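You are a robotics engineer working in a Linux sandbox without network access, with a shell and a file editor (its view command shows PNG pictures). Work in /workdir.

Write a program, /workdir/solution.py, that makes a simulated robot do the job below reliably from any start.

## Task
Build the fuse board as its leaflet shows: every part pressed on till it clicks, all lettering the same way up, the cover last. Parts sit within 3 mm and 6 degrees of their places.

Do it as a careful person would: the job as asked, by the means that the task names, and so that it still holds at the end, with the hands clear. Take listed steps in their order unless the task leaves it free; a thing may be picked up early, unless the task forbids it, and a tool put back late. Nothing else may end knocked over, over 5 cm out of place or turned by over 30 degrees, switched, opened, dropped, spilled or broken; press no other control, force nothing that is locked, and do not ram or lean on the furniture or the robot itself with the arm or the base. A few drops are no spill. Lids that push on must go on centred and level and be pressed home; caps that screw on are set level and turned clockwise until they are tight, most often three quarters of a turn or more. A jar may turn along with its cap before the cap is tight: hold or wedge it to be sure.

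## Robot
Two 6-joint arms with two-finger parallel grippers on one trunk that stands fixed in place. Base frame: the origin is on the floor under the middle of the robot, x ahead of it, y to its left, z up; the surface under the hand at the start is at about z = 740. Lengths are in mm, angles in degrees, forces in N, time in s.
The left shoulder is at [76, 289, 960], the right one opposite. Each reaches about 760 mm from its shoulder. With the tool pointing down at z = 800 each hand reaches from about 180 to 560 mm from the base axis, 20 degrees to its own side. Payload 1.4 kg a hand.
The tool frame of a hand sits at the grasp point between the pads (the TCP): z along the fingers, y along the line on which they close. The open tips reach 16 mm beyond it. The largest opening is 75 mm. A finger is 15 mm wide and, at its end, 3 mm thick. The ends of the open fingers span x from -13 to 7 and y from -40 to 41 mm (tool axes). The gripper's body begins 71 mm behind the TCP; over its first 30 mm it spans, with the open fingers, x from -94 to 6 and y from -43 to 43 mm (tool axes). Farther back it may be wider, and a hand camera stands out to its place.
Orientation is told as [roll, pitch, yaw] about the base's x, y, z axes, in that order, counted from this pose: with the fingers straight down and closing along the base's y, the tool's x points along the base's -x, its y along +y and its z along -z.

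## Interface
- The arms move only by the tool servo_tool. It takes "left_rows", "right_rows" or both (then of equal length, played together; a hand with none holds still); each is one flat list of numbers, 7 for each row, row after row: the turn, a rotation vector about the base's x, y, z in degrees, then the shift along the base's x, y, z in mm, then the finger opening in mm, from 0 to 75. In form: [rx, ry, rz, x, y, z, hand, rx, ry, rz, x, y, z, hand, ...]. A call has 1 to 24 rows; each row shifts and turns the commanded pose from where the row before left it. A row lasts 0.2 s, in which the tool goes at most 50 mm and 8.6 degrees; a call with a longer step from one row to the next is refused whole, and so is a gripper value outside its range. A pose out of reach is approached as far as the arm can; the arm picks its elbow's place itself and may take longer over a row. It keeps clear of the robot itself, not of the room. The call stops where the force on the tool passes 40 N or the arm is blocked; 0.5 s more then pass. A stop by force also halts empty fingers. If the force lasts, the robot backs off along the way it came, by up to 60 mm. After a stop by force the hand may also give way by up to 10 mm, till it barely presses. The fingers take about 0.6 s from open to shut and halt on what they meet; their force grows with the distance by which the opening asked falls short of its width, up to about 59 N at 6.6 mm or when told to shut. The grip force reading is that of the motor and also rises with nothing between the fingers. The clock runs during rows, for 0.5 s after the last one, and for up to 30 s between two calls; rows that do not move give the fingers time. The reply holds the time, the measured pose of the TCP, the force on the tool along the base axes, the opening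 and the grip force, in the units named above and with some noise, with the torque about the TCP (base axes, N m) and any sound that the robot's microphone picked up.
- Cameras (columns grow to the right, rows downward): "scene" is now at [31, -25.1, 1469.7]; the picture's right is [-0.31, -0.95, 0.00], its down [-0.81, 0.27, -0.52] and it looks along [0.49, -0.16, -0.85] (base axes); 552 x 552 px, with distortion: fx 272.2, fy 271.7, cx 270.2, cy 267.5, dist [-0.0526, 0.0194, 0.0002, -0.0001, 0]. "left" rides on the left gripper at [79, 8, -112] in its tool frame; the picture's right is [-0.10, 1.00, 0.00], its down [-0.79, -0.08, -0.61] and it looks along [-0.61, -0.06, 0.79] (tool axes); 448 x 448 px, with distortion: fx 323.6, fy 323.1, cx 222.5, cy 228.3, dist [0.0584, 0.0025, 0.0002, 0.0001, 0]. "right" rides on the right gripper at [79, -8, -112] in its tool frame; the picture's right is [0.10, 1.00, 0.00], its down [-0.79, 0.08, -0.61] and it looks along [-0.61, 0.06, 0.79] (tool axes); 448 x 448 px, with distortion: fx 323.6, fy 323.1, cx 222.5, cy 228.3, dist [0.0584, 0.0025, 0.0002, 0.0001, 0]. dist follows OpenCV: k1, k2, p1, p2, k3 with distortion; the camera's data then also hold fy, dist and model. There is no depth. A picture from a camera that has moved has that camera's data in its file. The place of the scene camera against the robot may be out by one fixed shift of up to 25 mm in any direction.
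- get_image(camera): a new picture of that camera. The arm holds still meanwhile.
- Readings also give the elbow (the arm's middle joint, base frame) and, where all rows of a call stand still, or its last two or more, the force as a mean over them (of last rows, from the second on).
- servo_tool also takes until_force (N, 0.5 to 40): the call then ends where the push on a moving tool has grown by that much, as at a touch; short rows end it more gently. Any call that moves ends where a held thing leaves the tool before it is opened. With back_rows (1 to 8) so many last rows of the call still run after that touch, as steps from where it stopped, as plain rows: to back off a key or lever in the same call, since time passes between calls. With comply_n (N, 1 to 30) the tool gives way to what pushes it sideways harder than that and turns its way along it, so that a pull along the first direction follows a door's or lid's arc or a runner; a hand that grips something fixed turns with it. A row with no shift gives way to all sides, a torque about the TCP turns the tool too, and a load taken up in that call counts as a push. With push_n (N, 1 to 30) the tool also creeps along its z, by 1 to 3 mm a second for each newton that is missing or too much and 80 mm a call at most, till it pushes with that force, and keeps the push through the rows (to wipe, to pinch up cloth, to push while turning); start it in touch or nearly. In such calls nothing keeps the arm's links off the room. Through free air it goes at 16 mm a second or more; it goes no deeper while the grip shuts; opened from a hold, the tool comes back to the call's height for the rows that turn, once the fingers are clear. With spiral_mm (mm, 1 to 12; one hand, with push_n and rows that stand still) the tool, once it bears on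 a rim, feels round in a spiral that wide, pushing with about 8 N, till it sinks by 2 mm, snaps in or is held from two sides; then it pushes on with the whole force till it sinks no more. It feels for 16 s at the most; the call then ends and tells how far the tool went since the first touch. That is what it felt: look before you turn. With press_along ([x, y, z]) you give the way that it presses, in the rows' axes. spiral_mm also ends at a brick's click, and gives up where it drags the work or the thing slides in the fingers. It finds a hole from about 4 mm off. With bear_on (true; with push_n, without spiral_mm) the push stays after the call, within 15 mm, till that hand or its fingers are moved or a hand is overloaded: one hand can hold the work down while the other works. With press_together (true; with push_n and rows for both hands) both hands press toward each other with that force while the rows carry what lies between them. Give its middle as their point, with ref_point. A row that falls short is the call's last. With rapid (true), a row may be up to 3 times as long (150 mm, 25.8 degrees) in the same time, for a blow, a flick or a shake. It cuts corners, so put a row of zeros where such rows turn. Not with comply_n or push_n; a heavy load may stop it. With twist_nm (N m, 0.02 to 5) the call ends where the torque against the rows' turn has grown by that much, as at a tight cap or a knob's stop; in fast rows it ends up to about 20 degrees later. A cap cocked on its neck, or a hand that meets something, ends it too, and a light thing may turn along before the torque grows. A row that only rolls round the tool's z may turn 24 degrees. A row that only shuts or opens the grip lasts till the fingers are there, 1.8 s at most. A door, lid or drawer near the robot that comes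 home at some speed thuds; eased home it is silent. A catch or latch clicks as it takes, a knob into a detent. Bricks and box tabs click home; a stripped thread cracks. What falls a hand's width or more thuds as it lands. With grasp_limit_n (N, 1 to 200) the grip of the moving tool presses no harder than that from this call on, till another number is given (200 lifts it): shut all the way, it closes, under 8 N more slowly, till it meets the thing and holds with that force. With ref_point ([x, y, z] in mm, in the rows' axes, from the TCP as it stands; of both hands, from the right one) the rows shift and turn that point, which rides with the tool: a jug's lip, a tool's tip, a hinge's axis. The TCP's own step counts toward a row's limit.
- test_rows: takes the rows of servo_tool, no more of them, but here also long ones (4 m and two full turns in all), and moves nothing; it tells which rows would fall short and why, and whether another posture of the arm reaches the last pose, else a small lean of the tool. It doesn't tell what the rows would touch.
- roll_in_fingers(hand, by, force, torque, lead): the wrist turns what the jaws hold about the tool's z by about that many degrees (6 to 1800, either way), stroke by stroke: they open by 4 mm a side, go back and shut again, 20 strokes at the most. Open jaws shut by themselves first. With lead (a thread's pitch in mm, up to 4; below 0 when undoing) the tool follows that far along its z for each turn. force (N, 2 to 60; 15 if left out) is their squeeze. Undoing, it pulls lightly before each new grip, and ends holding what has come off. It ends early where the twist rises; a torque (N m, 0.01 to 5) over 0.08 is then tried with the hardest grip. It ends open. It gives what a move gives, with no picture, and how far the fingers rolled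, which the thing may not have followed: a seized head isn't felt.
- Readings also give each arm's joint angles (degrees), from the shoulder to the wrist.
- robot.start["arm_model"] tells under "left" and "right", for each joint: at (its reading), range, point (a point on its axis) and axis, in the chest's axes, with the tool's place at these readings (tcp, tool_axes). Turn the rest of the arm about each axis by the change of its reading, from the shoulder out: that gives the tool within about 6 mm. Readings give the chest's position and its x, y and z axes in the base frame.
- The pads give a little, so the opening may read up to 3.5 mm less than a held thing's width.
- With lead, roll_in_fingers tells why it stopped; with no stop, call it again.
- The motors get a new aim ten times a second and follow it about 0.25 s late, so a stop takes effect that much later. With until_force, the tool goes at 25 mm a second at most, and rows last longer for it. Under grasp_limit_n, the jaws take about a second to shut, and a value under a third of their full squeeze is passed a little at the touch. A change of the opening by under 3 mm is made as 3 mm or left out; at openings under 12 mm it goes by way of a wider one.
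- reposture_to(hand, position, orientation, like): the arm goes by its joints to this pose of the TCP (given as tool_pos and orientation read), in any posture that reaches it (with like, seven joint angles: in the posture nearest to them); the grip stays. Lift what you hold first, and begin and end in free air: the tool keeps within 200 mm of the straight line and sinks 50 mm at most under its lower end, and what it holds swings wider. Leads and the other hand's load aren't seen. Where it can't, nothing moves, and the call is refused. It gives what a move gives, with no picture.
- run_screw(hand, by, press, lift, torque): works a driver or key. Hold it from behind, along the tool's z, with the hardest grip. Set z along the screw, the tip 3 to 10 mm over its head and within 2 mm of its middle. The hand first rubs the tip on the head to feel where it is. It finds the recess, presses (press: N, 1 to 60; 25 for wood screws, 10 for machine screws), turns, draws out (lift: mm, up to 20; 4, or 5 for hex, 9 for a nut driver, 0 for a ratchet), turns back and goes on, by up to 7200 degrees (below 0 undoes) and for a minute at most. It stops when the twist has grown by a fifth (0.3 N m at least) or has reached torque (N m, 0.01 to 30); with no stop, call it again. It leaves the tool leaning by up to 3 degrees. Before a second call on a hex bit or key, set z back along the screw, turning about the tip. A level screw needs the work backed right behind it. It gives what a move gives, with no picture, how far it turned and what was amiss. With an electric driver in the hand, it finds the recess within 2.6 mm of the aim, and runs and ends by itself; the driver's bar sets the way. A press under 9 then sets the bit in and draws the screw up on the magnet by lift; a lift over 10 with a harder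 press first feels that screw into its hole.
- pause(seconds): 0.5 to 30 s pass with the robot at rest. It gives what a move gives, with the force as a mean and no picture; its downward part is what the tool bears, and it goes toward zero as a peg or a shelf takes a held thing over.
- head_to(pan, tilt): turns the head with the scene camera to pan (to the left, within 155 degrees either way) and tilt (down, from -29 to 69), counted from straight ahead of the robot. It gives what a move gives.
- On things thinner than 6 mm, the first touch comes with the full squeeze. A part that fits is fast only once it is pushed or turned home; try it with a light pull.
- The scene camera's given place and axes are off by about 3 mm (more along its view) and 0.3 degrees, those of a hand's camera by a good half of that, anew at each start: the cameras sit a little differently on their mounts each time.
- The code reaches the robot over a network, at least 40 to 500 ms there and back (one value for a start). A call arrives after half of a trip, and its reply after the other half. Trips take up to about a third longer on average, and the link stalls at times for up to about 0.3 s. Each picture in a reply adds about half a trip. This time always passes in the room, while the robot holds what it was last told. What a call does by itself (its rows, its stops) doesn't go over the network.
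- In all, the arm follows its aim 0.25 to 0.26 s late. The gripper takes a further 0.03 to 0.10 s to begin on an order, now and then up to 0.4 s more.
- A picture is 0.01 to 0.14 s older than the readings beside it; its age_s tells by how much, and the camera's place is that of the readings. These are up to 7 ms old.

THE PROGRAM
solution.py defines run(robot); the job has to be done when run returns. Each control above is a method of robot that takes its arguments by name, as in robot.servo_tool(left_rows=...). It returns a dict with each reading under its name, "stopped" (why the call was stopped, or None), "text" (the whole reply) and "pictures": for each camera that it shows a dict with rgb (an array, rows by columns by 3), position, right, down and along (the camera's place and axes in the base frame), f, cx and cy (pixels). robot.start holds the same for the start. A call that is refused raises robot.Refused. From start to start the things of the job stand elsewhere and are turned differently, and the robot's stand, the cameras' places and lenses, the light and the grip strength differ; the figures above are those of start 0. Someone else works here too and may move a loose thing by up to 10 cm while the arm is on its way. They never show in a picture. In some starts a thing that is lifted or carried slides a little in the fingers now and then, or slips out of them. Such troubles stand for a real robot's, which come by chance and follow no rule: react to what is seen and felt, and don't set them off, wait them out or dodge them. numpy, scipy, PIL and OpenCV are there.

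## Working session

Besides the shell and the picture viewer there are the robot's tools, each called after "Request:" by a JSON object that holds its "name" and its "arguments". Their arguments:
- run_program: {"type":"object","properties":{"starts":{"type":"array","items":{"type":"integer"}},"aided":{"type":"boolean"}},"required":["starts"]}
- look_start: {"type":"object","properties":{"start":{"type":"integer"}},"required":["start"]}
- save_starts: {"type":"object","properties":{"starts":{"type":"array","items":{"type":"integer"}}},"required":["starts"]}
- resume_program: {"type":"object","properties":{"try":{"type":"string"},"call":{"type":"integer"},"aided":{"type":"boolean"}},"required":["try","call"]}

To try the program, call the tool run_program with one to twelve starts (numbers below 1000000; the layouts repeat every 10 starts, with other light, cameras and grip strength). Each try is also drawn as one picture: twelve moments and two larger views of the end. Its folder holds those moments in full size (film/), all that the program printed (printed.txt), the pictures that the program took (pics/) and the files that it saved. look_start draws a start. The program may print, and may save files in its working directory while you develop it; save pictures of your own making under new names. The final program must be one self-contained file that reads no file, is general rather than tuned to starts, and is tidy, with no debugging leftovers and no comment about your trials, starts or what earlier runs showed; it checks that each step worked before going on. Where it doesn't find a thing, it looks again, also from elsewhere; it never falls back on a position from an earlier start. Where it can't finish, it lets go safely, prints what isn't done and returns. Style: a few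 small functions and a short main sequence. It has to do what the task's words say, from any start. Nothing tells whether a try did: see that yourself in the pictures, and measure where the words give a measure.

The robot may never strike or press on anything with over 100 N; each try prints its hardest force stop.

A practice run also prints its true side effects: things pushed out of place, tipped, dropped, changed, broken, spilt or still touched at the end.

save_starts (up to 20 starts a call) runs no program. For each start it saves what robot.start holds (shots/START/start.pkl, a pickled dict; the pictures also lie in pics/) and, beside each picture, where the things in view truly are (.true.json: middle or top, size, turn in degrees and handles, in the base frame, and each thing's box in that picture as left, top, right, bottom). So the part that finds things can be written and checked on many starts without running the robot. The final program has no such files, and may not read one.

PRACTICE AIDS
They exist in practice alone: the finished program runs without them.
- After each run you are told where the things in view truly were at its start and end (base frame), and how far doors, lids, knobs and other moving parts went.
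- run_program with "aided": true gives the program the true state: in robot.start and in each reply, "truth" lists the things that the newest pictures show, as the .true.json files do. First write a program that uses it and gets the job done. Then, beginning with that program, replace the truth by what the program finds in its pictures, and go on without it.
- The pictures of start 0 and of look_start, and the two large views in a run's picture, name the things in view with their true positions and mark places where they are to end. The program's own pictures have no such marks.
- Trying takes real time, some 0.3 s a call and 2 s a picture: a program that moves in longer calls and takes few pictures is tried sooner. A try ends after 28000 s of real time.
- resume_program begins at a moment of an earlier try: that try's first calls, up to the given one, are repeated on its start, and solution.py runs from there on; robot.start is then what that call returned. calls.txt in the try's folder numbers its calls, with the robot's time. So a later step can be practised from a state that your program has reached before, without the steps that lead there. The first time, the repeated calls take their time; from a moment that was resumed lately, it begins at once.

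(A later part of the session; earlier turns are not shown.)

```bash
cd /workdir; cat src/d_plan.py src/e_arm.py
```

```text
from b_model import *
# ---------------------------------------------------------------- planning

CELL, MAP_START, MAP_SIZE = 4.0, np.array([-200.0, -1000.0]), (300, 500)
OFF, BARE, CLUTTER = range(3)
LOOK_FROM = 75
MOVE_COST = 6
OUTWARD = np.array([0, 12, -20, 8, 0, 0])


def cells(points):
    index = np.clip((points[..., :2] - MAP_START) / CELL + .5, 0, np.array(MAP_SIZE) - 1).astype(int)
    return index[..., 0], index[..., 1]


def disc(radius):
    return cv2.getStructuringElement(cv2.MORPH_ELLIPSE, (2 * int(radius / CELL) + 1,) * 2)


class Ground:
    """How high the things on the table stand, and how much bare table there is around each spot."""

    def __init__(self, things=(), floor=np.full(MAP_SIZE, OFF)):
        tops = np.float32(floor == CLUTTER) * 70
        for corners in sorted((c for t in things for c in apply(t.T, t.shape.corners)), key=lambda c: c[:, 2].max()):
            outline = cv2.convexHull(np.int32(np.column_stack(cells(corners)[::-1])))
            cv2.fillConvexPoly(tops, outline, float(corners[:, 2].max() - TABLE + 6))
        self.room = cv2.distanceTransform(np.uint8((floor == BARE) & (tops == 0)), cv2.DIST_L2, 5) * CELL
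        self.tops = {margin: cv2.dilate(tops, disc(margin)) + TABLE for margin in (0, 4, 16)}
        self.wrist_floor = np.max([cv2.dilate(tops, disc(r)) + h for r, h in ((36, 68), (56, 56), (72, 32))], 0) + TABLE

    def clearance(self, points, margin):
        return (points[..., 2] - self.tops[margin][cells(points)]).min(-1)

    def wrist_clearance(self, tools):
        wrists = tools[..., :3, 3] + tools[..., :3, :3] @ WRIST
        return wrists[..., 2] - self.wrist_floor[cells(wrists)]


def lifted(side, T, height):
    """Tool poses on the way straight up from T, leaning outward as far as the reach calls for."""
    across = np.cross(unit((T[:3, 3] - SHOULDER[side]) * (1, 1, 0)), (0, 0, 1))
    shares = np.linspace(0, 1, int(height / 25) + 2)
    ways = np.array([[nudged(T, k * np.r_[0, 0, height, lean * across], T[:3, 3]) for k in shares] for lean in range(0, 60, 6)])
    return ways[np.minimum(leeway(side, ways).min(1), min(3, leeway(side, T) - 1)).argmax()]


def route(side, start, goal, points, ground):
    """Joint angles that lead up, across and down, with the given points of the tool clear of the ground."""
    floors = [apply(T, points)[:, 2].min() for T in (start, goal)]
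    least = min(2, leeway(side, start) - 1, leeway(side, goal) - 1)
    for level, bow in itertools.product(np.arange(min(floors), TABLE + 300, 15), (0, 1)):
        up, down = (joints_for(side, lifted(side, T, max(0, level - floor))) for T, floor in zip((start, goal), floors))
        if np.isfinite(up).all() and np.isfinite(down).all():
            shares = np.linspace(0, 1, 3 * int(max(abs(down[-1] - up[-1]) / (4, 4, 4, 7, 7, 8))) + 4)[:, None]
            across = up[-1] + shares * (down[-1] - up[-1]) + bow * np.sin(np.pi * shares) * OUTWARD
            tools = np.array([tool_at(side, q) for q in across])
            clear = min(ground.clearance(apply(tools, points), 16).min() - 12, ground.wrist_clearance(tools).min())
            if clear > 0 and leeway(side, tools).min() > least:
                return np.vstack([up[1:], across[::3], down[::-1]])
    raise Trouble(f'the {side} arm finds no clear way')


def viewpoints(point, distance, ground):
    """Arms and tool poses from which a hand's camera sees a point, the handiest first."""
    turns = np.array(list(itertools.product(range(0, 360, 15), range(-40, 41, 10), range(-40, 41, 10))))
    tools = np.tile(pose(point), (len(turns), 1, 1))
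    tools[:, :3, :3] = Rotation.from_euler('ZYX', turns, degrees=True).as_matrix() @ DOWN
    tools = tools @ pose((15, 0, -distance))
    steep = unit(apply(tools, CAMERA[None])[:, 0] - point)[:, 2]
    clear = ground.clearance(apply(tools, hand_points(75)), 16) > 20
    free = np.array([leeway(side, tools) for side in SIDES])
    far = np.array([[norm(point - SHOULDER[side])] for side in SIDES])
    costs = np.where(clear & (free > 4), 15 * (1 - steep) + np.maximum(0, 1 - free / 35) ** 2 * 3 + far / 150, np.inf)
    order = np.argsort(costs, None)[:np.isfinite(costs).sum()]
    return [(SIDES[k // len(tools)], tools[k % len(tools)]) for k in order]


def grasp_costs(kind, poses, ground):
    """How awkward each grasp is, by pose, arm and grasp; inf where it can't be done."""
    grasps = np.array([g.T for g in kind.grasps])
    points = np.array([g.points for g in kind.grasps])
    lean = np.degrees(np.arccos(np.clip(-poses[:, 2, :3] @ grasps[:, :3, 2].T, -1, 1)))
    costs = np.full((len(poses), 2, len(grasps)), np.inf)
    p, g = np.nonzero(lean < 61)
    tools = poses[p] @ grasps[g]
    clear = np.minimum(ground.wrist_clearance(tools), ground.wrist_clearance(backed(tools, LOOK_FROM))) > 0
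    for arm, side in enumerate(SIDES):
        free = np.minimum(leeway(side, tools), leeway(side, backed(tools, LOOK_FROM)) + 1)
        costs[p, arm, g] = np.where(clear & (free > 4), (lean[p, g] / 35) ** 2 + np.maximum(0, 1 - free / 20) ** 2 * 5, np.inf)
    p, g = np.nonzero(np.isfinite(costs).any(1))
    for part in np.array_split(np.arange(len(p)), len(p) // 4000 + 1):
        hand = apply(poses[p[part]], points[g[part]])
        hand[:, -len(BODY):, 2] -= 8
        way = (poses[p[part], :3, :3] @ grasps[g[part], :3, 2:3]).transpose(0, 2, 1)
        hand = np.concatenate([hand - k * way for k in (0, 35, LOOK_FROM)], 1)
        cost = np.select([ground.clearance(hand, margin) > 0 for margin in (16, 4, 0)], (0, 6, 13), np.inf)
        costs[p[part], :, g[part]] += cost[:, None]
    return costs + kind.dislike + [g.cost for g in kind.grasps]


def sight_costs(kind, poses, ground):
    """How badly the hand's camera sees the thing on the way to each grasp: from too low, or past something."""
    middles = apply(poses, kind.shape.mid[None])
    ways = apply(poses, np.array([apply(backed(g.T, LOOK_FROM), CAMERA) for g in kind.grasps])) - middles
    lines = np.stack([np.float32(middles + share * ways) for share in (.1, .18, .27, .4)], 2)
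    hidden = 6 * (ground.clearance(lines, 4) < 0) + 3 * (ground.clearance(lines, 16) < 0)
    return (hidden + (6 * np.maximum(0, .7 - unit(ways)[..., 2])) ** 2)[:, None]


def places(kind, ground, rests, count=1500):
    """Random free places to put a thing down, and a cost for how cramped each is."""
    rng = np.random.default_rng(0)
    poses = np.vstack([kind.shape.resting(rest, rng.uniform((220, -560), (560, 200), (20 * count, 2)),
                                          rng.uniform(0, 360, 20 * count)) for rest in rests])
    poses = rng.permutation(poses[ground.room[cells(poses[:, :3, :3] @ kind.shape.mid + poses[:, :3, 3])] > 20])
    room = ground.room[cells(apply(poses, kind.shape.rim))].min(1)
    return poses[room > 14][:count], np.maximum(0, (45 - room[room > 14][:count]) / 14) ** 2


def fit_cost(kind, grasp, seat):
    """How well a grasp suits pressing the part on: upright, clear of its neighbour, the camera over the board."""
    inward = grasp.T[:2, 0] @ seat[:2] < 0
    if abs(grasp.angle) > 23 or grasp.axis != ('x' if kind in BARS else 'y') or grasp.points[:, 2].min() < 10.5:
        return np.inf
    if kind in (FAULT, *BREAKERS):
        fingers = apply(grasp.T, finger_points(45))
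        edges = np.linspace(fingers[:, :-1], fingers[:, 1:], 8)
        if (edges[edges[..., 2] < 67, 0] < kind.shape.bounds[0, 0] + 3).any():
            return np.inf
    return (grasp.angle / 12) ** 2 + (not inward)


Move = namedtuple('Move', 'cost thing side grasp goal final')


def plan(thing, ground, goals, goal_costs):
    """The first move of the cheapest way to one of the goals, by way of places on the table if need be."""
    kind, poses, ends = thing.kind, goals, goal_costs
    start = (grasp_costs(kind, thing.T[None], ground) + sight_costs(kind, thing.T[None], ground))[0]
    if (start + ends).min() > MOVE_COST + start.min() + ends.min():
        spots, cramped = places(kind, ground, kind.rests)
        cramped = cramped + norm(spots[:, :2, 3] - thing.spot, axis=1) / 400 + MOVE_COST
        poses, stops = np.vstack([goals, spots]), grasp_costs(kind, spots, ground)
        takes = stops + sight_costs(kind, spots, ground)
        for _ in range(3):
            onward = (takes + ends.min(0)).min((1, 2)) + cramped
            ends = np.concatenate([goal_costs, stops + onward[:, None, None]])
    end, arm, grasp = np.unravel_index((start + ends).argmin(), ends.shape)
    return Move((start + ends).min(), thing, SIDES[arm], kind.grasps[grasp], poses[end], end < len(goals))


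def plan_fit(thing, ground, board, seat):
    kind = thing.kind
    goals = np.array([board.T @ pose(seat, rot(0, 0, turn)) for turn in ((0, 180) if kind is COVER else (0,))])
    costs = grasp_costs(kind, goals, Ground()) + [fit_cost(kind, g, np.array(seat)) for g in kind.grasps]
    above = raised(goals, 95)[:, None] @ np.array([g.T for g in kind.grasps])
    costs[np.stack([leeway(side, above) for side in SIDES], 1) < 2] = np.inf
    return plan(thing, ground, goals, costs)


def plan_aside(thing, ground):
    """A move that takes a thing out of another's way."""
    goals, cramped = places(thing.kind, ground, thing.kind.rests[:1])
    costs = cramped + abs(norm(goals[:, :2, 3] - thing.spot, axis=1) - 150) / 30
    return plan(thing, ground, goals, grasp_costs(thing.kind, goals, ground) + costs[:, None, None])._replace(final=False)


def unhandy(poses):
    """How badly the back lies for the right arm, which does best with the rail across its reach."""
    out = poses[..., :2, 3] - SHOULDER['right'][:2]
    askew = np.degrees(np.arcsin(np.clip((unit(out) * poses[..., :2, 0]).sum(-1), -1, 1)))
    return ((norm(out, axis=-1) - 410) / 35) ** 2 + (askew / 11) ** 2


def plan_back(board, ground):
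    """A move that brings the back to a handier place, or None if it lies well enough."""
    goals, cramped = places(BACK, ground, BACK.rests, 5000)
    turn = np.degrees(np.arccos(np.clip(goals[:, :2, 0] @ board.T[:2, 0], -1, 1)))
    costs = unhandy(goals) + cramped + norm(goals[:, :2, 3] - board.spot, axis=1) / 50 + turn / 90
    costs = grasp_costs(BACK, goals, ground) + grasp_costs(BACK, board.T[None], ground) + costs[:, None, None]
    if not costs.size or costs.min() + 3 > unhandy(board.T):
        return None
    goal, arm, grasp = np.unravel_index(costs.argmin(), costs.shape)
    return Move(costs.min(), board, SIDES[arm], BACK.grasps[grasp], goals[goal], False)
from c_vision import *
from d_plan import *
# ---------------------------------------------------------------- moving an arm

PARK = {'left': pose((240, 450, 1000), rot(0, 0, 30) @ DOWN), 'right': pose((240, -450, 1000), rot(0, 0, -30) @ DOWN)}
STIFFNESS = np.radians([80e3, 83e3, 76e3, 10e3, 10e3, 10e3])
FRICTION, FRICTION_BY_REACH = np.array([.38, .25, 1.1, 1.03, 1.13, .84]), np.array([0, .0036, 0, 0, 0, 0])
LIKELY_ERROR = np.array([.3, .5, .5, 4, 2, 2, 30, 30, 30])


class Arm:
    """An arm with soft joints. Each joint is aimed past its goal by the lag that its friction causes."""

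    def __init__(self, robot, side):
        self.robot, self.side, self.opening, self.held = robot, side, 75.0, None
        self.bias, self.friction, self.moves = np.array([0, -.3, 0, -.1, 0, 0]), FRICTION, 0
        self.sightings, self.clicks, ERRORS[side] = [], 0, NO_ERROR
        self.note(robot.start)
        self.mount = mount_votes(View(robot.start['pictures'][side]), self.reading, self.width) - norm(MOUNT_SHIFTS, axis=1) / 80
        self.reset()

    @property
    def T(self):
        return tool_at(self.side, self.q)

    @property
    def parked(self):
        return apart(self.T, PARK[self.side])[0] < 40

    def note(self, reply):
        turn = Rotation.from_euler('xyz', reply[self.side + '_orientation'], degrees=True)
        self.reading = pose(reply[self.side + '_tool_pos'], turn.as_matrix() @ DOWN)
        self.q, self.width = joints_for(self.side, self.reading, NO_ERROR), reply[self.side + '_width']
        self.reply = self.listen(reply)

    def listen(self, reply):
        """Counts the parts that are heard to click on, less those that pop off."""
        heard = ''.join(line for line in reply['text'].splitlines() if line.startswith('heard'))
        self.clicks += heard.count('snap') - heard.count('pop')
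        return reply

    def calibrate(self, shape, T):
        """Learns the arm's errors from a thing that is seen at T and must rest on the table; returns its pose anew."""
        seen, middle = inv(self.T) @ T, pose(shape.mid)
        trust = min(1.3, shape.size / 110) * np.array([70, 70, 70, .5])
        self.sightings = self.sightings[-14:] + [(self.q, seen @ middle, (shape.settled(T) @ middle)[2], trust)]
        ahead = pose(SHOULDER[self.side] + (290, 0, 0), DOWN)
        home = joints_for(self.side, ahead, NO_ERROR)

        def misfit(error):
            off = [((tool_at(self.side, q, error) @ U)[2] - rest) * weight for q, U, rest, weight in self.sightings]
            return np.r_[np.ravel(off), error / LIKELY_ERROR, (tool_at(self.side, home, error) - ahead)[:3, 3] / (2, 2, 4)]

        ERRORS[self.side] = least_squares(misfit, ERRORS[self.side], loss='soft_l1', f_scale=2, x_scale=LIKELY_ERROR, ftol=.01).x
        return self.T @ seen

    def reset(self):
        """Makes the commanded pose known by sending the arm to where it is."""
        self.aim = self.q
        self.note(self.robot.reposture_to(hand=self.side, position=list(self.reply[self.side + '_tool_pos']),
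                                          orientation=list(self.reply[self.side + '_orientation'])))

    def send(self, aims, free=False):
        """Runs the command through joint angles and returns what was told. In free air a stop is a trouble."""
        rows, told, aims = [], '', np.clip(aims, LOW + .5, HIGH - .5)
        for A, B in itertools.pairwise(tool_at(self.side, q, NO_ERROR) for q in [self.aim, *aims]):
            count = int(max(np.divide(apart(A, B), (48, 8.3)))) + 1
            rows += [[*rotvec(B[:3, :3] @ A[:3, :3].T) / count, *(B - A)[:3, 3] / count, self.opening]] * count
        for first in range(0, len(rows), 24):
            reply = self.robot.servo_tool(**{self.side + '_rows': np.ravel(rows[first:first + 24]).tolist()})
            told += reply['text']
            self.note(reply)
            if reply['stopped'] or 'out of reach' in told:
                self.reset()
                if free or 'left the tool' in told or not reply['stopped']:
                    raise Trouble(f'the {self.side} arm {reply["stopped"] or "fell short"}')
                return told
        self.aim = aims[-1]
        return told

    def torque_shift(self, q, force, point):
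        """How far to aim the joints past their angles to push with a force at a point."""
        frames = np.array(chain(self.side, q)[:6])
        axes = np.einsum('ijk,ik->ij', frames[:, :3, :3], AXES) * SENSE[self.side][:, None]
        return np.cross(axes, point - frames[:, :3, 3]) @ force / STIFFNESS

    def lag(self, q, way):
        """How far the joints trail their aims when they turn the given ways."""
        tool = tool_at(self.side, q)
        reach = norm((backed(tool, 100)[:3, 3] - SHOULDER[self.side])[:2])
        lag = self.bias + way * (self.friction + reach * FRICTION_BY_REACH)
        if self.held:
            thing, T = self.held
            lag += self.torque_shift(q, thing.kind.weight * UP, apply(tool @ T, thing.shape.mid))
        return lag

    def follow(self, path, free=True):
        """Moves the joints along a path; in free air the lags are learnt from where they end."""
        at, aim, aims, way, run = self.q, self.aim, [], np.zeros(6), np.zeros(6)
        for q in path:
            moving = abs(q - at) > .06
            turning = moving & (np.sign(q - at) != way)
            way, run = np.where(moving, np.sign(q - at), way), run * ~turning + abs(q - at) * moving
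            if not aims:
                aims.append(np.where(turning, at + self.lag(at, .8 * way), aim))
            at, aim = np.where(moving, q, at), np.where(moving, q + self.lag(q, way), aim)
            aims.append(aim)
        told = self.send(aims + [aim], free)
        if free:
            self.moves += 1
            miss = np.clip(at - self.q, -1, 1) * np.minimum(1, run) * max(.15, 1 / (self.moves + 2))
            self.bias, self.friction = self.bias + miss, self.friction + miss * way / 3
        return told

    def straight(self, T, step):
        count = int(max(np.divide(apart(self.T, T), (step, step / 3)))) + 1
        path = joints_for(self.side, np.array([between(self.T, T, k / count) for k in range(1, count + 1)]))
        if not ((LOW < path) & (path < HIGH)).all():
            raise Trouble(f'the {self.side} arm does not reach there')
        return path

    def line(self, T, step=10, free=True):
        return self.follow(self.straight(T, step), free)

    def travel(self, T, ground):
        """Goes to a pose by the lowest way that clears the things on the table."""
        points = hand_points(self.opening)
        if self.held:
            points = np.vstack([points, apply(self.held[1], self.held[0].shape.rim)])
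        self.follow(route(self.side, self.T, T, points, ground))

    def grip(self, opening):
        self.opening = opening
        return self.send([self.aim] * 2)

    def press(self, point, sideways=0):
        """Pushes down at a point, harder and harder; tells whether something clicked."""
        q = self.q
        for force in range(9, 40, 3):
            told = self.follow([q + self.torque_shift(q, sideways - force * UP, point)], False)
            if 'snap' in told or 'stopped' in told:
                break
        return 'snap' in told

    def relax(self):
        """Eases a push down to one that the joints' friction holds."""
        aim = self.q + self.lag(self.q, 0) + self.torque_shift(self.q, -3 * UP, self.T[:3, 3])
        self.send(np.linspace(self.aim, aim, 4)[1:])

    def look(self):
        """A picture from the hand's camera, whose true place on the hand is learnt from the fingertips in it."""
        view = View(self.listen(self.robot.get_image(camera=self.side))['pictures'][self.side])
        if not self.held and self.width > 50:
            self.mount += mount_votes(view, self.reading, self.width)
        view.T = self.T @ pose(MOUNT_SHIFTS[self.mount.argmax()]) @ inv(self.reading) @ view.T
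        view.hide_hand(self.T, self.width)
        return view
```

```bash
cd /workdir; cat src/f_bench.py src/g_task.py src/h_fit.py src/i_main.py
```

```text
from d_find import *
from e_arm import *
# ---------------------------------------------------------------- keeping track of the table

SPOTS = MAP_START + CELL * np.stack(np.indices(MAP_SIZE), -1)


class Bench:
    """The robot, and what it knows of the things on the table."""

    def __init__(self, robot):
        self.robot, self.arms = robot, {side: Arm(robot, side) for side in SIDES}
        self.back, self.steps, self.things, self.shut = BACK, list(STEPS), [], False
        self.floor, self.shift, self.sightings, self.pan = np.full(MAP_SIZE, OFF), np.zeros(3), [], -15

    @property
    def board(self):
        for thing in self.things:
            if thing.kind is self.back:
                return thing
        raise Trouble('the back is not found')

    @property
    def loose(self):
        """How many of the parts on the board have not clicked."""
        return max(0, len(STEPS) - len(self.steps) - sum(arm.clicks for arm in self.arms.values()))

    def missing(self):
        return Counter([LEAFLET, self.back, *(kind for kind, _ in self.steps)]) - Counter(t.kind for t in self.things)

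    def add(self, kind):
        """Makes the part of the next step one with the board."""
        board, kind.dislike = self.board, 0 * kind.dislike
        self.back = Kind('board', board.shape.boxes + shifted(kind.shape.boxes, self.steps.pop(0)[1]), 3)
        self.things = [Thing(self.back, board.T) if t is board else t for t in self.things]

    def ground(self, *without):
        return Ground([t for t in self.things if t not in without], self.floor)

    def park(self, *sides):
        for arm in (self.arms[side] for side in sides):
            if not arm.parked:
                arm.travel(PARK[arm.side], self.ground())

    def arm(self, side):
        """An arm to work with; the other one is taken out of its way."""
        self.park(*set(SIDES) - {side})
        if self.arms[side].parked:
            self.arms[side].reset()
        return self.arms[side]

    def overview(self):
        self.park(*SIDES)
        self.robot.head_to(pan=self.pan, tilt=55)
        view = View(self.robot.get_image(camera='scene')['pictures']['scene'])
        view.T[:3, 3] += self.shift
        return Paint(view)

    def track(self, paint):
        """Follows the known things in a picture from the head, and returns those that it does not show."""
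        lost = []
        for thing in self.things:
            score, T = paint.slide(thing.shape, thing.T, 24, 30)
            if score > (.22 if thing.kind in SMALL else .45):
                thing.T = T
                paint.claim(thing.shape, T)
            else:
                lost.append(thing)
        return lost

    def chart(self, paint):
        """Maps the table's top, and the clutter on it that no known thing explains."""
        top = paint.top()
        odd = top * ~paint.table * ~paint.shaded * (1 - cv2.dilate(paint.taken, np.ones((7, 7))))
        kinds = top + cv2.morphologyEx(odd, cv2.MORPH_OPEN, np.ones((4, 4)))
        self.floor = paint.view.at(kinds, paint.view.project(pose((0, 0, TABLE)), np.pad(SPOTS, ((0, 0), (0, 0), (0, 1)))))

    def calibrate(self, paint, thing):
        """Shifts the head camera so that it sees things where the hands' cameras do."""
        eye = paint.view.T[:3, 3]
        eye -= self.shift
        score, T = paint.slide(thing.shape, thing.T, 40, 30)
        if score > .5:
            ray = unit(apply(T, thing.shape.mid) - eye)
            self.sightings.append((np.eye(3) - np.outer(ray, ray), thing.middle - eye))
            self.shift = np.linalg.solve(sum(across for across, _ in self.sightings) + .2 * np.eye(3),
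                                         sum(across @ way for across, way in self.sightings))
        eye += self.shift

    def inspect(self, spot, kinds, distance):
        """What a hand's camera makes out at a spot, from a second side if need be; None if nothing."""
        ground = self.ground()
        views = viewpoints(np.r_[spot, TABLE + 25], distance, ground)
        for side, tool in views[:1] + [v for v in views if apart(v[1], views[0][1])[1] > 60][:1]:
            arm = self.arm(side)
            arm.travel(tool, ground)
            score, T, kind = identify(Paint(arm.look()), kinds, spot, 35, [t for t in self.things if t.kind in SMALL])
            if score > (.37 if kind in BARS else .42):
                return Thing(kind, kind.shape.settled(arm.calibrate(kind.shape, T)))

    def search(self, paint, lost):
        """Finds what is missing: the head's picture tells where to look, a hand's camera what lies there."""
        for kind in [kind for kind in self.missing() if kind not in SMALL]:
            score, T = find(paint, kind)
            if score < .45:
                continue
            self.things.append(Thing(kind, T))
            if kind is not LEAFLET:
                self.chart(paint)
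                self.calibrate(paint, self.inspect(self.things[-1].spot, [kind], 170) or self.things[-1])
                self.things[-1].T = T = paint.slide(kind.shape, T, 30, 30)[1]
            paint.claim(kind.shape, T)
        self.chart(paint)
        for _ in range(sum(self.missing().values()) + 4):
            spots = blobs(paint) or [lost.pop().spot for _ in lost[:1]]
            if not self.missing() or not spots:
                break
            thing = self.inspect(spots[0], SMALL, 110)
            if thing:
                self.calibrate(paint, thing)
                self.things.append(thing)
                paint.claim(thing.shape, paint.slide(thing.shape, thing.T, 20, 30)[1])
            if not thing or norm(thing.spot - spots[0]) > 35:
                paint.claim(MARKER, pose((*spots[0], TABLE + 25)))

    def survey(self):
        """Brings the knowledge of the table up to date."""
        paint = self.overview()
        lost = self.track(paint)
        self.things = [t for t in self.things if t not in lost]
        if self.missing():
            self.search(paint, [t for t in lost if t.kind in SMALL])
            paint = self.overview()
            for thing in self.track(paint):
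                paint.claim(thing.shape, thing.T)
        self.chart(paint)
from f_bench import *
# ---------------------------------------------------------------- picking up and putting down

HALF_TURN = pose(R=rot(0, 0, 180))


def widening(view, shape, guess, frame, tries, others):
    """The best match of a shape; each try (doubt, span) is made only if the ones before were poor."""
    fits = []
    for doubt, span in tries:
        fits.append(match(view, shape, Guess(guess, frame, doubt), span, others))
        if fits[-1][0] > .47:
            break
    return ranked(fits)[0]


def locate(arm, view, thing, T):
    """The pose of a thing near T as the hand's camera shows it."""
    others = [(arm.held[0].shape, arm.T @ arm.held[1])] if arm.held else []
    tries = (np.repeat((4, 1.2), 3), 10), (np.repeat((10, 2.5), 3), 40)
    score, T = widening(view, thing.shape, T, pose(arm.T[:3, 3]), tries, others)
    if score < .25:
        raise Trouble(f'the {thing.kind.name} is not where it should be')
    return T


def gauge(arm, view, others=()):
    """Measures how the held thing sits between the fingers."""
    thing, T = arm.held
    tries = ((1.5, .7, 1.5, .7, 1.5, .7), 8), ((4, 1.5, 4, .7, 4, .7), 18)
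    score, T = widening(view, thing.shape, arm.T @ T, arm.T, tries, others)
    if score > .25:
        arm.held = thing, inv(arm.T) @ T
    return score


def recognise(bench, arm, thing):
    """The pose of the thing before the hand; what is known of it is put right if it is not as expected."""
    paint, others = Paint(arm.look()), [t for t in bench.things if t is not thing]
    score, T, kind = judge(paint, thing.kind, Guess(thing.T, pose(arm.T[:3, 3]), (10, 10, 10, 2.5, 2.5, 4)), 40)
    afresh = identify(paint, SMALL if kind in SMALL else [kind], Thing(kind, T).spot if score > .3 else thing.spot, 25, others)
    score, T, kind = ranked([(score + .04, T, kind), afresh])[0]
    if score > .4:
        T = arm.calibrate(kind.shape, T)
        if kind in (*BARS, COVER) and apart(T, thing.T)[1] > 90:
            T = T @ HALF_TURN
        if kind is thing.kind and max(np.divide(apart(T, thing.T), (30, 14))) < 1:
            return T
        others.append(Thing(kind, kind.shape.settled(T)))
    bench.things = others
    raise Trouble(f'the {thing.kind.name} is not as expected')


def line_up(arm, thing, T, tool):
    """Brings the hand in line with a pose in the thing's frame, a little short of it; returns the thing's pose."""
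    for _ in range(4):
        arm.line(backed(T @ tool, 33))
        T = locate(arm, arm.look(), thing, T)
        if norm((inv(arm.T) @ T @ tool)[:2, 3] * (.7, 1)) < 3:
            break
    return T


def pick(bench, thing, side, grasp):
    arm = bench.arm(side)
    arm.opening = grasp.opening
    arm.travel(backed(thing.T @ grasp.T, LOOK_FROM), bench.ground())
    T = line_up(arm, thing, recognise(bench, arm, thing), grasp.T)
    arm.line(T @ grasp.T, 5, free=False)
    miss = inv(arm.T) @ T @ grasp.T
    arm.grip(0)
    if abs(arm.width - grasp.width + 1) > 3.5:
        raise Trouble(f'the grip on the {thing.kind.name} failed')
    bench.things.remove(thing)
    arm.held = thing, pose(miss[:3, 3] * (1, 0, 1), rot(0, rotvec(miss[:3, :3])[1], 0)) @ inv(grasp.T)
    arm.follow(joints_for(side, lifted(side, arm.T, 30)))
    gauge(arm, arm.look())
    return arm


def let_go(arm, opening):
    arm.held = None
    arm.relax()
    arm.grip(min(75, opening))
    arm.line(backed(arm.T, 35), free=False)


def put_down(bench, arm, goal):
    arm.travel(raised(goal @ inv(arm.held[1]), 25), bench.ground())
    gauge(arm, arm.look())
    thing, held = arm.held
    tool = goal @ inv(held)
    for depth in range(-3, 45, 5):
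        arm.line(raised(tool, -depth), 7, free=False)
        if arm.T[2, 3] > tool[2, 3] - depth + 5:
            break
    thing.T = thing.shape.settled(arm.T @ held)
    bench.things.append(thing)
    let_go(arm, arm.width + 16)
from g_task import *
# ---------------------------------------------------------------- fitting a part

# Ways into a seat: shift along the board's x, y, z; lean about its x, y; push along its x, y, z. The part comes down
# leaning and beside its place, slides till its low edge meets the seat's wall, and straightens.
BAR_WAY = [(-2.5, 2.5, 13, 12, 3, 0, 0, 0), (-2.5, 2.5, 6, 12, 3, 0, 0, 0), (.6, -.3, 5, 12, 3, .6, -.6, -.5),
           (.5, -.4, 1.5, 3, 0, .4, -.4, -2), (0, 0, 1.5, 0, 0, 0, 0, -4)]
HOOK = [(0, .5, 3.5, 5, 1, -.7, 1, -.4), (0, .3, 1.5, 0, .5, -.7, .8, -2), (0, 0, 1.5, 0, 0, -.7, 0, -5)]
MAIN_WAY = [(3, -2.5, 24, 5, 0, 0, 0, 0), (3, -2.5, 10, 5, 1, 0, 0, 0), (0, -2.5, 4.5, 5, 1, 0, 0, 0), *HOOK]
MODULE_WAY = [(6, 0, 24, 0, 1.5, 0, 0, 0), (0, 0, 23, 0, 1.5, -.5, 0, 0), (0, -2.5, 10, 5, 1.5, -.5, 0, 0),
              (0, -2.5, 4.5, 5, 1, -.5, 0, 0), *HOOK]
COVER_WAY = [(2, -3, 31, 5, 1.5, 0, 0, 0), (2, -3, 16, 5, 1.5, 0, 0, -.5), (-.6, .6, 15, 5, 1.5, -1.5, 1.5, -1),
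             (-.5, .5, 11, 0, 0, -1, 1, -2), (0, 0, 1.5, 0, 0, 0, 0, -4)]
WAYS = {NEUTRAL: BAR_WAY, EARTH: BAR_WAY, MAIN: MAIN_WAY, COVER: COVER_WAY}


class Fit:
    """The way of a held part into its seat on the board."""

    def __init__(self, bench, arm, goal):
        self.arm, self.board, self.kind = arm, bench.board, arm.held[0].kind
        self.seat, self.T = inv(self.board.T) @ goal, self.board.T
        self.way = np.array(WAYS.get(self.kind, MODULE_WAY), float)

    def tool(self, x, y, z, *lean):
        """The tool's pose with the part shifted from its seat, and leaning."""
        part = nudged(self.seat, (x, y, z, *lean, 0), self.seat[:3, 3] + 45 * UP * (self.kind is COVER))
        return self.T @ part @ inv(self.arm.held[1])

    def look(self):
        """Finds board and part anew; returns the part's shift from its seat in the board's axes."""
        view = self.arm.look()
        self.T = locate(self.arm, view, self.board, self.T)
        gauge(self.arm, view, [(self.board.shape, self.T)])
        return (inv(self.T) @ self.arm.T @ self.arm.held[1] - self.seat)[:3, 3]

    def slide(self):
        """Goes the way into the seat; tells whether that made the part click."""
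        path, side = [], self.arm.side
        point = (self.tool(0, 0, 0, 0, 0) if self.kind is COVER else self.T @ self.seat)[:3, 3]
        for step in (step for a, b in itertools.pairwise(self.way) for step in np.linspace(a, b, 5)[1:]):
            q = joints_for(side, self.tool(*step[:5]))
            path.append(q + self.arm.torque_shift(q, self.T[:3, :3] @ step[5:], point))
        return 'snap' in self.arm.follow(path, False)

    def press(self):
        """Presses the part till it clicks. The cover is held too far from its middle for that, and is pressed later."""
        return self.kind is COVER or self.arm.press((self.T @ self.seat)[:3, 3], self.T[:3, :2] @ self.way[-1, 5:7])


def insert(bench, arm, goal):
    fit, ground = Fit(bench, arm, goal), bench.ground()
    start = fit.way[0, :5]
    above = start + (0, 0, max(10, 8 - ground.clearance(apply(goal, arm.held[0].shape.rim), 16) - start[2]), 0, 0)
    arm.travel(fit.tool(*above), ground)
    fit.look()
    arm.line(fit.tool(*above))
    for _ in range(4):
        arm.line(fit.tool(*start))
        fit.look()
        if fit.slide() or fit.look()[2] < 4.4 and fit.press():
            bench.add(fit.kind)
            let_go(arm, arm.width + (7 if fit.kind in BARS else 12))
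            return
        arm.relax()
        arm.line(raised(arm.T, start[2] - 5), 5, False)
    raise Trouble(f'the {fit.kind.name} does not click')


def press_home(bench, kind, seat):
    """Presses with the fingertips on a part that lies in its place: on a nose, or on both sides of the cover's window."""
    spot, opening = ((0, 0, 47), 64) if kind is COVER else ((0, 6, 66), 0)
    board, point = bench.board, np.add(seat, spot)
    tools = {lean: backed(pose(point, rot(0, lean[0], 0) @ rot(0, 0, lean[1]) @ DOWN), 17)
             for lean in itertools.product(range(-24, 25, 6), (0, 180))}
    side, lean = max(itertools.product(SIDES, tools), key=lambda way: min(
        15, *leeway(way[0], np.array([backed(board.T @ tools[way[1]], k) for k in (0, 50)]))) - abs(way[1][0]) / 3)
    arm = bench.arm(side)
    arm.opening = opening
    arm.travel(backed(board.T @ tools[lean], 50), bench.ground())
    T = line_up(arm, board, locate(arm, arm.look(), board, board.T), tools[lean])
    arm.line(raised(T @ tools[lean], -3), 5, free=False)
    clicked = arm.press(apply(T, point))
    let_go(arm, opening)
    return clicked


def fasten(bench):
    """Presses the parts on the rail again, the last one first, while a click is owed."""
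    for kind, seat in STEPS[len(BARS):len(STEPS) - len(bench.steps)][::-1]:
        if bench.loose:
            press_home(bench, kind, seat)
from h_fit import *
# ---------------------------------------------------------------- the job

MOVES_PER_PART = 12


def next_move(bench, kind, seat):
    """The best move toward fitting a part of this kind; if none can be taken, one that makes room."""
    parts = [t for t in bench.things if t.kind is kind]
    moves = [plan_fit(t, bench.ground(t), bench.board, seat) for t in parts]
    if not any(np.isfinite(m.cost) for m in moves):
        beside = [t for t in bench.things if t.kind in SMALL and any(0 < norm(t.spot - p.spot) < 150 for p in parts)]
        moves = [plan_aside(t, bench.ground(t)) for t in beside
                 if any(np.isfinite(plan_fit(p, bench.ground(p, t), bench.board, seat).cost) for p in parts)]
    moves = [m for m in moves if np.isfinite(m.cost)]
    if not moves:
        raise Trouble(f'no way is found to take the {kind.name}')
    return min(moves, key=lambda m: m.cost)


def work(bench):
    """Looks at the table and makes one move."""
    bench.survey()
    if not bench.steps:
        bench.shut = press_home(bench, *STEPS[-1]) or not bench.loose
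        return
    kind, seat = bench.steps[0]
    if not any(t.kind is kind for t in bench.things):
        raise Trouble(f'the {kind.name} is not found')
    move = bench.back is BACK and plan_back(bench.board, bench.ground(bench.board)) or next_move(bench, kind, seat)
    try:
        arm = pick(bench, move.thing, move.side, move.grasp)
        (insert if move.final else put_down)(bench, arm, move.goal)
    except Trouble:
        move.thing.kind.shun(move.side, move.grasp)
        raise
    if move.final and bench.steps:
        fasten(bench)


def recover(bench):
    """Puts what is still held back where it came from, and frees the hands."""
    for arm in bench.arms.values():
        if arm.held and arm.width > 2:
            put_down(bench, arm, arm.held[0].T)
        elif arm.opening == 0:
            let_go(arm, arm.width + 16)


def attempt(action, bench):
    """Does something, and tells whether that went without trouble."""
    try:
        recover(bench)
        action(bench)
        return True
    except Trouble as trouble:
        print(trouble)


def run(robot):
    bench, moves = Bench(robot), Counter()
    while not bench.shut and moves[len(bench.steps)] < MOVES_PER_PART:
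        moves[len(bench.steps)] += 1
        attempt(work, bench)
    any(attempt(lambda bench: bench.park(*SIDES), bench) for _ in range(3))
    if bench.steps:
        print('Not fitted: ' + ', '.join(kind.name for kind, _ in bench.steps))
    else:
        print('Not every part was heard to click.' if bench.loose else 'The fuse board is built.')
```

```bash
cd /workdir; cat dev/hooks.py dev/x4.py dev/truth.py dev/lg.sh dev/snapload.py dev/pl.py dev/ins.py build.py; cat dev/resume.txt
```

```text
import pickle,time,traceback
LOG=open('log.txt','w');REC=[];STATE=dict(calls=0,truth=[],t=0,pic=0,nth=-1)
def log(*a): print('%3d %4.0f'%(STATE['calls'],STATE['t']),*a,file=LOG,flush=True)
SEEN={}
def moved(truth):
    held=[a.held[0].kind for a in STATE.get('arms',{}).values() if a.held]+STATE.get('last',[])
    for o in truth:
        if o['name'][:7] in('black l','green l'):
            both=sorted(tuple(p['centre']) for p in truth if p['name']==o['name'])
            if len(both)<2: continue
        old=SEEN.setdefault(o['name'],[]);new=np.r_[o['centre'],o['yaw'],o['tilt']];n=2 if o['name'][:7] in('black l','green l') else 1
        if o['name'] not in KIND: continue
        d=[norm((p-new)[:3]) for p in old]
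        if len(old)<n and (not d or min(d)>12): old.append(new);continue
        if n==2 and min(d)>3.5:
            other=[p['centre'] for p in truth if p['name']==o['name'] and p is not o][0]
            d=[-norm(p[:3]-other) for p in old];k=int(np.argmin(d))
            if KIND[o['name']] not in held: log('   ** moved',o['name'],old[k],'->',new)
            old[k]=new;continue
        k=int(np.argmin(d))
        if d[k]>3.5:
            if KIND[o['name']] not in held and KIND[o['name']] not in STATE.get('built',[]): log('   ** moved',o['name'],old[k],'->',new)
            old[k]=new
class Spy:
    def __init__(s,robot): s.r=robot;s.start=robot.start;s.Refused=robot.Refused
    def __getattr__(s,name):
        f=getattr(s.r,name)
        def call(**k):
            r=f(**k);STATE['calls']+=1;STATE['t']=r.get('time',STATE['t'])
            if r.get('truth'): moved(r['truth'])
            if name=='get_image': STATE['truth']=r.get('truth',[]);STATE['nth']+=1;STATE['pic']=(STATE['calls'],k['camera'],STATE['nth'])
            heard=[l[:300] for l in r['text'].split('\n') if l.strip() and not l.strip().startswith(('time:','left_','right_','chest','head pan','truth','stops so far',' stops so far','left joints allow','right joints allow'))] if name!='get_image' else []
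            if heard or r.get('stopped'): log('   !!',name,heard,r.get('stopped'))
            return r
        return call
def kname(shape):
    for k in (BACK,COVER,LEAFLET,*SMALL):
        if k.shape is shape: return k.name
    return 'board%d'%len(shape.boxes)
def truth_near(p,r=45):
    return ['%s %s y%d t%d z%s'%(o['name'][:11],o['centre'][:2],o['yaw'],o['tilt'],o['foot_top_z'][0]) for o in STATE['truth'] if norm(np.array(o['centre'][:2])-p[:2])<r]
def truth_board():
    B=[o for o in STATE['truth'] if o['name']=='fuse board back']
    if not B: return ''
    B=B[0];R=rot(0,0,B['yaw']);out=['back %s y%d t%d'%(B['centre'][:2],B['yaw'],B['tilt'])]
    for o in STATE['truth']:
        d=(np.array(o['centre'])-B['centre'])@R
        if o is not B and abs(d[0])<115 and abs(d[1])<85: out.append('%s(%.1f,%.1f,%.0f y%d t%d)'%(o['name'][:5],d[0],d[1],o['foot_top_z'][0]-740,(o['yaw']-B['yaw']+180)%360-180,o['tilt']))
    return ' '.join(out)
def wrap(owner,name,before=None,after=None):
    f=owner[name] if isinstance(owner,dict) else getattr(owner,name)
    def g(*a,**k):
        if before: before(*a,**k)
        r=f(*a,**k)
        if after: after(r,*a,**k)
        return r
    if isinstance(owner,dict): owner[name]=g
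    else: setattr(owner,name,g)
G=globals()
def a_look(r,arm):
    m=MOUNT_SHIFTS[arm.mount.argmax()];r.tool,r.width,r.pic,r.fix=arm.T,arm.width,STATE['pic'],arm.T@pose(m)@inv(arm.reading)
    if norm(m-STATE.get(arm.side,99))>.9: STATE[arm.side]=m;log('    mount',arm.side,m)
wrap(Arm,'look',after=a_look)
QUIET=[0]
def a_match(r,view,shape,guess,span,others=()):
    if QUIET[0]: return
    d=inv(guess.frame)@r[1]@inv(guess.T)@guess.frame
    log('    match',kname(shape),'%.2f'%r[0],six(d),'pic',view.pic[0])
    REC.append(dict(fix=view.fix,pic=view.pic,nth=view.pic[2],tool=view.tool,width=view.width,shape=kname(shape),guess=guess.T,frame=guess.frame,doubt=guess.certainty**-.5,span=span,T=r[1],score=r[0],others=[(kname(s),T) for s,T in others],truth=STATE['truth']))
wrap(G,'match',after=a_match)
def b_id(*a,**k): QUIET[0]=1
def a_id(r,paint,kinds,spot,span,known=()):
    QUIET[0]=0;view=paint.view
    if r[2] is None: return log('    identify nothing',spot,truth_near(spot))
    t=Thing(r[2],r[1]);log('    identify',r[2].name,'%.2f'%r[0],t.middle,'off',t.spot-spot,'yaw %d up %.2f'%(yaw_of(r[1]),r[1][2,2]),truth_near(t.spot,30),'pic',view.pic[0])
    REC.append(dict(fix=view.fix,pic=view.pic,nth=view.pic[2],tool=view.tool,width=view.width,shape=kname(r[2].shape),T=r[1],score=r[0],others=[],truth=STATE['truth']))
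wrap(G,'identify',b_id,a_id)
wrap(G,'judge',after=lambda r,p,k,g,s:QUIET[0] or log('    expected %.2f'%r[0]))
def a_track(r,bench,paint):
    log('  track lost',[t.kind.name for t in r],'shift',bench.shift,truth_board())
wrap(Bench,'track',after=a_track)
wrap(G,'pick',lambda b,t,s,g:log('PICK',t.kind.name,t.spot,s,g.axis,g.angle,'lean %.0f'%np.degrees(np.arccos(-(t.T@g.T)[2,2].clip(-1,1)))),lambda r,b,t,s,g:log('  held w %.1f'%r.width,six(r.held[1]@g.T)))
wrap(G,'put_down',lambda b,a,g:log('PUT',g[:3,3],'yaw %d'%yaw_of(g)))
wrap(Arm,'calibrate',after=lambda r,a,s,T:log('    calibrated',a.side[0],ERRORS[a.side],apply(r,s.mid),'tilt %.1f'%apart(r,s.settled(r))[1]))
wrap(G,'press_home',lambda b,k,s:log('PRESS',k.name,s,'loose',b.loose),lambda r,b,k,s:log('  loose',b.loose))
wrap(G,'let_go',lambda a,o:log('  let_go',a.T[:3,3],a.reply[a.side+'_ft_force']))
wrap(G,'insert',lambda b,a,g:snap(b,(a.side,g)) or log('INSERT',a.held[0].kind.name,'q',joints_for(a.side,g@inv(a.held[1]))),lambda r,*a:log('  -> True'))
wrap(Fit,'look',after=lambda r,f,*a:log('   off',r,truth_board().split(' ',1)[-1][:22],truth_board()[-30:]))
def a_follow(r,arm,path,free=True):
    if VERBOSE: log('      follow %d'%len(path),int(free),arm.side[0],arm.held[0].kind.name[:5] if arm.held else '-','err',(arm.T-tool_at(arm.side,path[-1]))[:3,3],np.array2string(arm.q-path[-1],precision=2),'F',arm.reply[arm.side+'_ft_force'])
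    if free: FOL.append((arm.side,arm.held[0].kind.name if arm.held else '',arm.q,path[-1],arm.bias,arm.friction))
FOL=[]
wrap(Arm,'follow',after=a_follow)
VERBOSE=1
import glob,os
def names():
    N={k:v for k,v in G.items() if isinstance(v,(Kind,type)) and k[0]!='_' and (not isinstance(v,type) or v.__module__==Kind.__module__)}
    N.update({k+'.shape':v.shape for k,v in list(N.items()) if isinstance(v,Kind)});N['Bench']=_Bench
    return N
def snap(bench,stage):
    ids={id(v):k for k,v in names().items()};ids[id(bench.robot)]='robot'
    class P(pickle.Pickler):
        def persistent_id(s,o): return ids.get(id(o))
    os.makedirs('snaps',exist_ok=True)
    with open('snaps/%d_%.1f.pkl'%(STATE['calls'],STATE['t']),'wb') as f: P(f).dump((bench,stage,STATE['calls'],dict(ERRORS),{k:v.dislike for k,v in names().items() if isinstance(v,Kind)}))
def unsnap(robot):
    fs=[glob.glob(f'/workdir/runs/{run}*/snaps/{call}_*.pkl')[0] for run,call in (l.split() for l in open('/workdir/dev/resume.txt'))]
    f=min(fs,key=lambda f:abs(float(f[:-4].split('_')[-1])-robot.start['time']));N=names();N['robot']=robot
    class U(pickle.Unpickler):
        def persistent_load(s,k): return N[k]
    bench,stage,STATE['calls'],E,D=U(open(f,'rb')).load();ERRORS.update(E);[setattr(N[k],'dislike',v) for k,v in D.items() if v.shape==N[k].dislike.shape];STATE['t']=robot.start['time'];log('resumed',f,bench.arms['right'].reading[:3,3]-robot.start['right_tool_pos'])
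    bench.__dict__.setdefault('shut',False)
    for a in bench.arms.values(): a.__dict__.setdefault('mount',-norm(MOUNT_SHIFTS,axis=1)/80)
    if stage:
        real=G['recover']
        def first(b):
            G['recover']=real
            G['insert'](b,b.arms[stage[0]],stage[1])
        G['recover']=first
    return bench
_Bench=Bench
def Bench(robot):
    b=unsnap(robot) if robot.start['time']>0 else _Bench(robot);STATE['arms']=b.arms;return b
wrap(G,'pick',lambda b,t,s,g:STATE.update(last=[t.kind],built=[k for k,_ in STEPS[:len(STEPS)-len(b.steps)] if k not in [k for k,_ in b.steps]]))
wrap(G,'work',lambda b:snap(b,None))
def print(*a,_p=print,**k):
    if 'file' not in k: _p('%3d %4.0f TROUBLE'%(STATE['calls'],STATE['t']),*a,file=LOG,flush=True)
    _p(*a,**k)
_run=run
def run(robot):
    t0=time.process_time()
    try: _run(Spy(robot))
    except SystemExit: pass
    except Exception:
        log(traceback.format_exc());print(traceback.format_exc()[-400:])
    finally:
        pickle.dump(REC,open('rec.pkl','wb'));pickle.dump(FOL,open('fol.pkl','wb'));print('calls',STATE['calls'],'t',STATE['t'],'cpu %.0f'%(time.process_time()-t0))
def nine(way): return [tuple(r[:5])+(0,)+tuple(r[5:]) if len(r)==8 else r for r in way]
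BV={'0':nine(BAR_WAY),
 'firm':nine([(-2.5,2.5,13,12,3,0,0,0),(-2.5,2.5,6,12,3,0,0,-1.2),(.6,-.3,5,12,3,1.2,-1.5,-1.2),(.5,-.4,1.5,3,0,.8,-1.2,-2),(0,0,1.5,0,0,0,0,-4)]),
 'wig':nine([(-2.5,2.5,13,15,4,0,0,0),(-2.5,2.5,6,15,4,0,0,-1),(.6,-.3,5,15,4,1,-1.2,-1),(.6,-.3,4,14,3,2,1,-1.2,-1.2),(.6,-.3,3,12,2,-2,1,-1.2,-1.4),(.5,-.4,1.5,3,0,.6,-1,-2),(0,0,1.5,0,0,0,0,-4)])}
H1=[(0,-3,3.5,5,1,-.5,0,-1),(0,.5,3.5,5,1,-.7,1.6,-1),(0,.3,1.5,0,.5,-.7,1.2,-2),(0,0,1.5,0,0,-.7,0,-5)]
H2=[(0,-3,3.5,5,1,-.7,0,-1.8),(0,.5,3.5,5,1,-1.5,2.5,-1.5),(0,.3,1.5,0,.5,-1.5,2,-2),(0,0,1.5,0,0,-1,0,-5)]
MV={'0':nine(MODULE_WAY),'firm':nine(MODULE_WAY[:2]+[(0,-3,10,5,1.5,-.5,0,0)]+H1),
 'firm2':nine([(5,-2,24,3,1.5,0,0,0),(0,-2,23,3,1.5,-1,0,0),(0,-2,16,4,1.5,1.5,-1,0,0),(0,-3,10,5,1.5,-1.5,-.8,0,-.3)]+H2)}
AV={'0':nine(MAIN_WAY),'firm':nine(MAIN_WAY[:2]+H1),'firm2':nine(MAIN_WAY[:2]+H2)}
def tool9(fit,x,y,z,*lean): return fit.T@nudged(fit.seat,(x,y,z,*lean),fit.seat[:3,3])@inv(fit.arm.held[1])
def slide9(fit,way):
    path,side,point=[],fit.arm.side,(fit.T@fit.seat)[:3,3]
    for step in (step for a,b in itertools.pairwise(np.array(way,float)) for step in np.linspace(a,b,5)[1:]):
        q=joints_for(side,tool9(fit,*step[:6]));path.append(q+fit.arm.torque_shift(q,fit.T[:3,:3]@step[6:],point))
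    return fit.arm.follow(path,False)
def truth_of(fit):
    B=[o for o in STATE['truth'] if o['name']=='fuse board back'][0];R=rot(0,0,B['yaw'])
    os=[((np.array(o['centre'])-B['centre'])@R-fit.seat[:3,3],o) for o in STATE['truth'] if KIND.get(o['name']) is fit.kind]
    d,o=min(os,key=lambda p:norm(p[0][:2]))
    return '%.1f %.1f %.0f y%d t%d B %d %d %d'%(d[0],d[1],o['foot_top_z'][0]-744,(o['yaw']-B['yaw']+180)%360-180,o['tilt'],B['centre'][0],B['centre'][1],B['yaw'])
_insert=insert;DONE=set()
def insert(bench,arm,goal):
    fit,ground=Fit(bench,arm,goal),bench.ground();n=len(STEPS)-len(bench.steps)
    V,reps=(BV,3) if fit.kind in BARS else (AV,1) if fit.kind is MAIN else (MV,2 if n in(3,9) else 1 if n in (4,8) else 0)
    if reps and n not in DONE:
        DONE.add(n);start=fit.way[0,:5]
        above=start+(0,0,max(10,8-ground.clearance(apply(goal,arm.held[0].shape.rim),16)-start[2]),0,0)
        arm.travel(fit.tool(*above),ground);fit.look()
        for rep in range(reps):
            for name in np.random.default_rng(rep+STATE['calls']).permutation(list(V)):
                way=V[name];arm.line(tool9(fit,*np.add(way[0][:6],(0,0,12,0,0,0))));arm.line(tool9(fit,*way[0][:6]));a=fit.look()
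                told=slide9(fit,way);b=fit.look();log('TRIAL',n,name,arm.side[0],'|',truth_of(fit),'|',a,b)
                if 'snap' in told:
                    bench.add(fit.kind);return let_go(arm,arm.width+10)
                arm.relax();arm.line(raised(arm.T,way[0][2]-3),5,False)
    _insert(bench,arm,goal)
from b_model import *
KIND={'fuse board back':BACK,'fuse board cover':COVER,'blue neutral bar':NEUTRAL,'green earth bar':EARTH,'main isolator':MAIN,'fault current breaker':FAULT,'yellow lever breaker':B25,'blue lever breaker':B20,'black lever breaker':B16,'green lever breaker':B6,'fuse board leaflet':LEAFLET}
np.set_printoptions(precision=1,suppress=True,linewidth=170)
def true_pose(k,o):
    rest=np.eye(3);yaw=o['yaw']
    if o['tilt']>60:
        if k in(NEUTRAL,EARTH):rest=rot(90,0,0)
        else:rest=rot(0,-90,0);yaw+=180
    return k.shape.resting(rest,np.array([o['centre'][:2]]),[yaw])[0]
def true_things(truth):
    return [Thing(KIND[o['name']],true_pose(KIND[o['name']],o)) for o in truth if o['name'] in KIND]
def yaw_of(T): return np.degrees(np.arctan2(T[1,0],T[0,0]))
def six(T): return np.r_[T[:3,3],rotvec(T[:3,:3])]
#!/bin/bash
# lg.sh run from to [v]
f=$(ls -d /workdir/runs/$1*|head -1)/log.txt
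if [ -z "$4" ]; then awk -v a=$2 -v b=$3 '$1>=a && $1<=b' $f | grep -v "follow\|match\|stops so far: .'\]\|expected 0\|calibrated"
else awk -v a=$2 -v b=$3 '$1>=a && $1<=b' $f; fi | awk '!/\*\* moved/ || n[$5 $6]++<3' | sed 's/track lost \(\[[^]]*\]\).*back \(\[[^]]*\] y[-0-9]*\).*/track lost \1 \2/; s/  */ /g' | cut -c1-150 | head -${N:-70}
import sys;sys.path[:0]=['/workdir/src','/workdir/dev']
import glob,pickle
import i_main
from i_main import *
from truth import *
def load(run,call):
    G=vars(i_main);N={k:v for k,v in G.items() if isinstance(v,(Kind,type))};N.update({k+'.shape':v.shape for k,v in list(N.items()) if isinstance(v,Kind)});N['robot']=None
    class U(pickle.Unpickler):
        def persistent_load(s,k): return N[k]
    bench,stage,calls,E,D=U(open(glob.glob(f'/workdir/runs/{run}*/snaps/{call}_*.pkl')[0],'rb')).load();ERRORS.update(E)
    return bench,stage
from snapload import *
import cv2
def show(b,name='/workdir/m.png',marks=()):
    g=b.ground();im=np.zeros(MAP_SIZE+(3,),np.uint8);im[b.floor==BARE]=(90,140,90);im[b.floor==CLUTTER]=(0,0,200)
    th=Ground(b.things).tops[0]>TABLE;im[th]=(220,220,220);im=cv2.resize(im[70:280,70:350],None,fx=4,fy=4,interpolation=0)[::-1,::-1].copy()
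    P=lambda p:(int(im.shape[1]-((p[1]-MAP_START[1])/CELL-70)*4),int(im.shape[0]-((p[0]-MAP_START[0])/CELL-70)*4))
    for t in b.things: cv2.putText(im,t.kind.name[:7],P(t.spot),0,.4,(255,0,0),1)
    for m in marks: cv2.circle(im,P(m),2,(0,255,255),-1)
    return im
def last(run): return max(int(f.split('/')[-1].split('_')[0]) for f in glob.glob(f'/workdir/runs/{run}/snaps/*'))
"""ins.py run-prefix...: per insert: number of slides and the misses"""
import sys,glob,re
from collections import defaultdict
stat=defaultdict(list)
for pre in sys.argv[1:]:
    if pre=='-v': continue
    for f in sorted(glob.glob(f'/workdir/runs/{pre}*/log.txt')):
        cur=None
        for l in open(f):
            if 'INSERT' in l: cur=[l.split()[0],re.search(r'INSERT (.*) q',l).group(1),l.split(' q ')[1].strip(),[]]
            elif cur and '   off' in l: cur[3].append(re.search(r'off (\[[^]]*\])',l).group(1))
            elif cur and ('  ->' in l[:14] or 'TROUBLE' in l):
                n=len(cur[3])//2 if '->' in l else 0;ok='True' in l
                stat[cur[1]].append(str(n)+('' if ok else '!'))
                if '-v' in sys.argv and (n>1 or not ok): print(f.split('/')[-2],cur[0],cur[1],cur[2],ok,' '.join(re.sub(' +',' ',o) for o in cur[3][1:]))
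                cur=None
for k,v in stat.items(): print(k,' '.join(v))
"""build.py [tail files...]: joins src/*.py (and dev tails) into solution.py"""
import glob,re,sys
parts=[]
for f in sorted(glob.glob('/workdir/src/?_*.py')):
    s=re.sub(r'^from [a-z]_\w+ import \*\n','',open(f).read(),flags=re.M)
    parts.append(s.strip('\n'))
for f in sys.argv[1:]: parts.append(re.sub(r'^from [a-z]_\w+ import \*\n','',open(f).read(),flags=re.M).strip('\n'))
open('/workdir/solution.py','w').write('\n\n\n'.join(parts)+'\n')
compile(open('/workdir/solution.py').read(),'solution.py','exec')
print('built',sum(p.count('\n')+3 for p in parts),'lines')
036_start21 542
```

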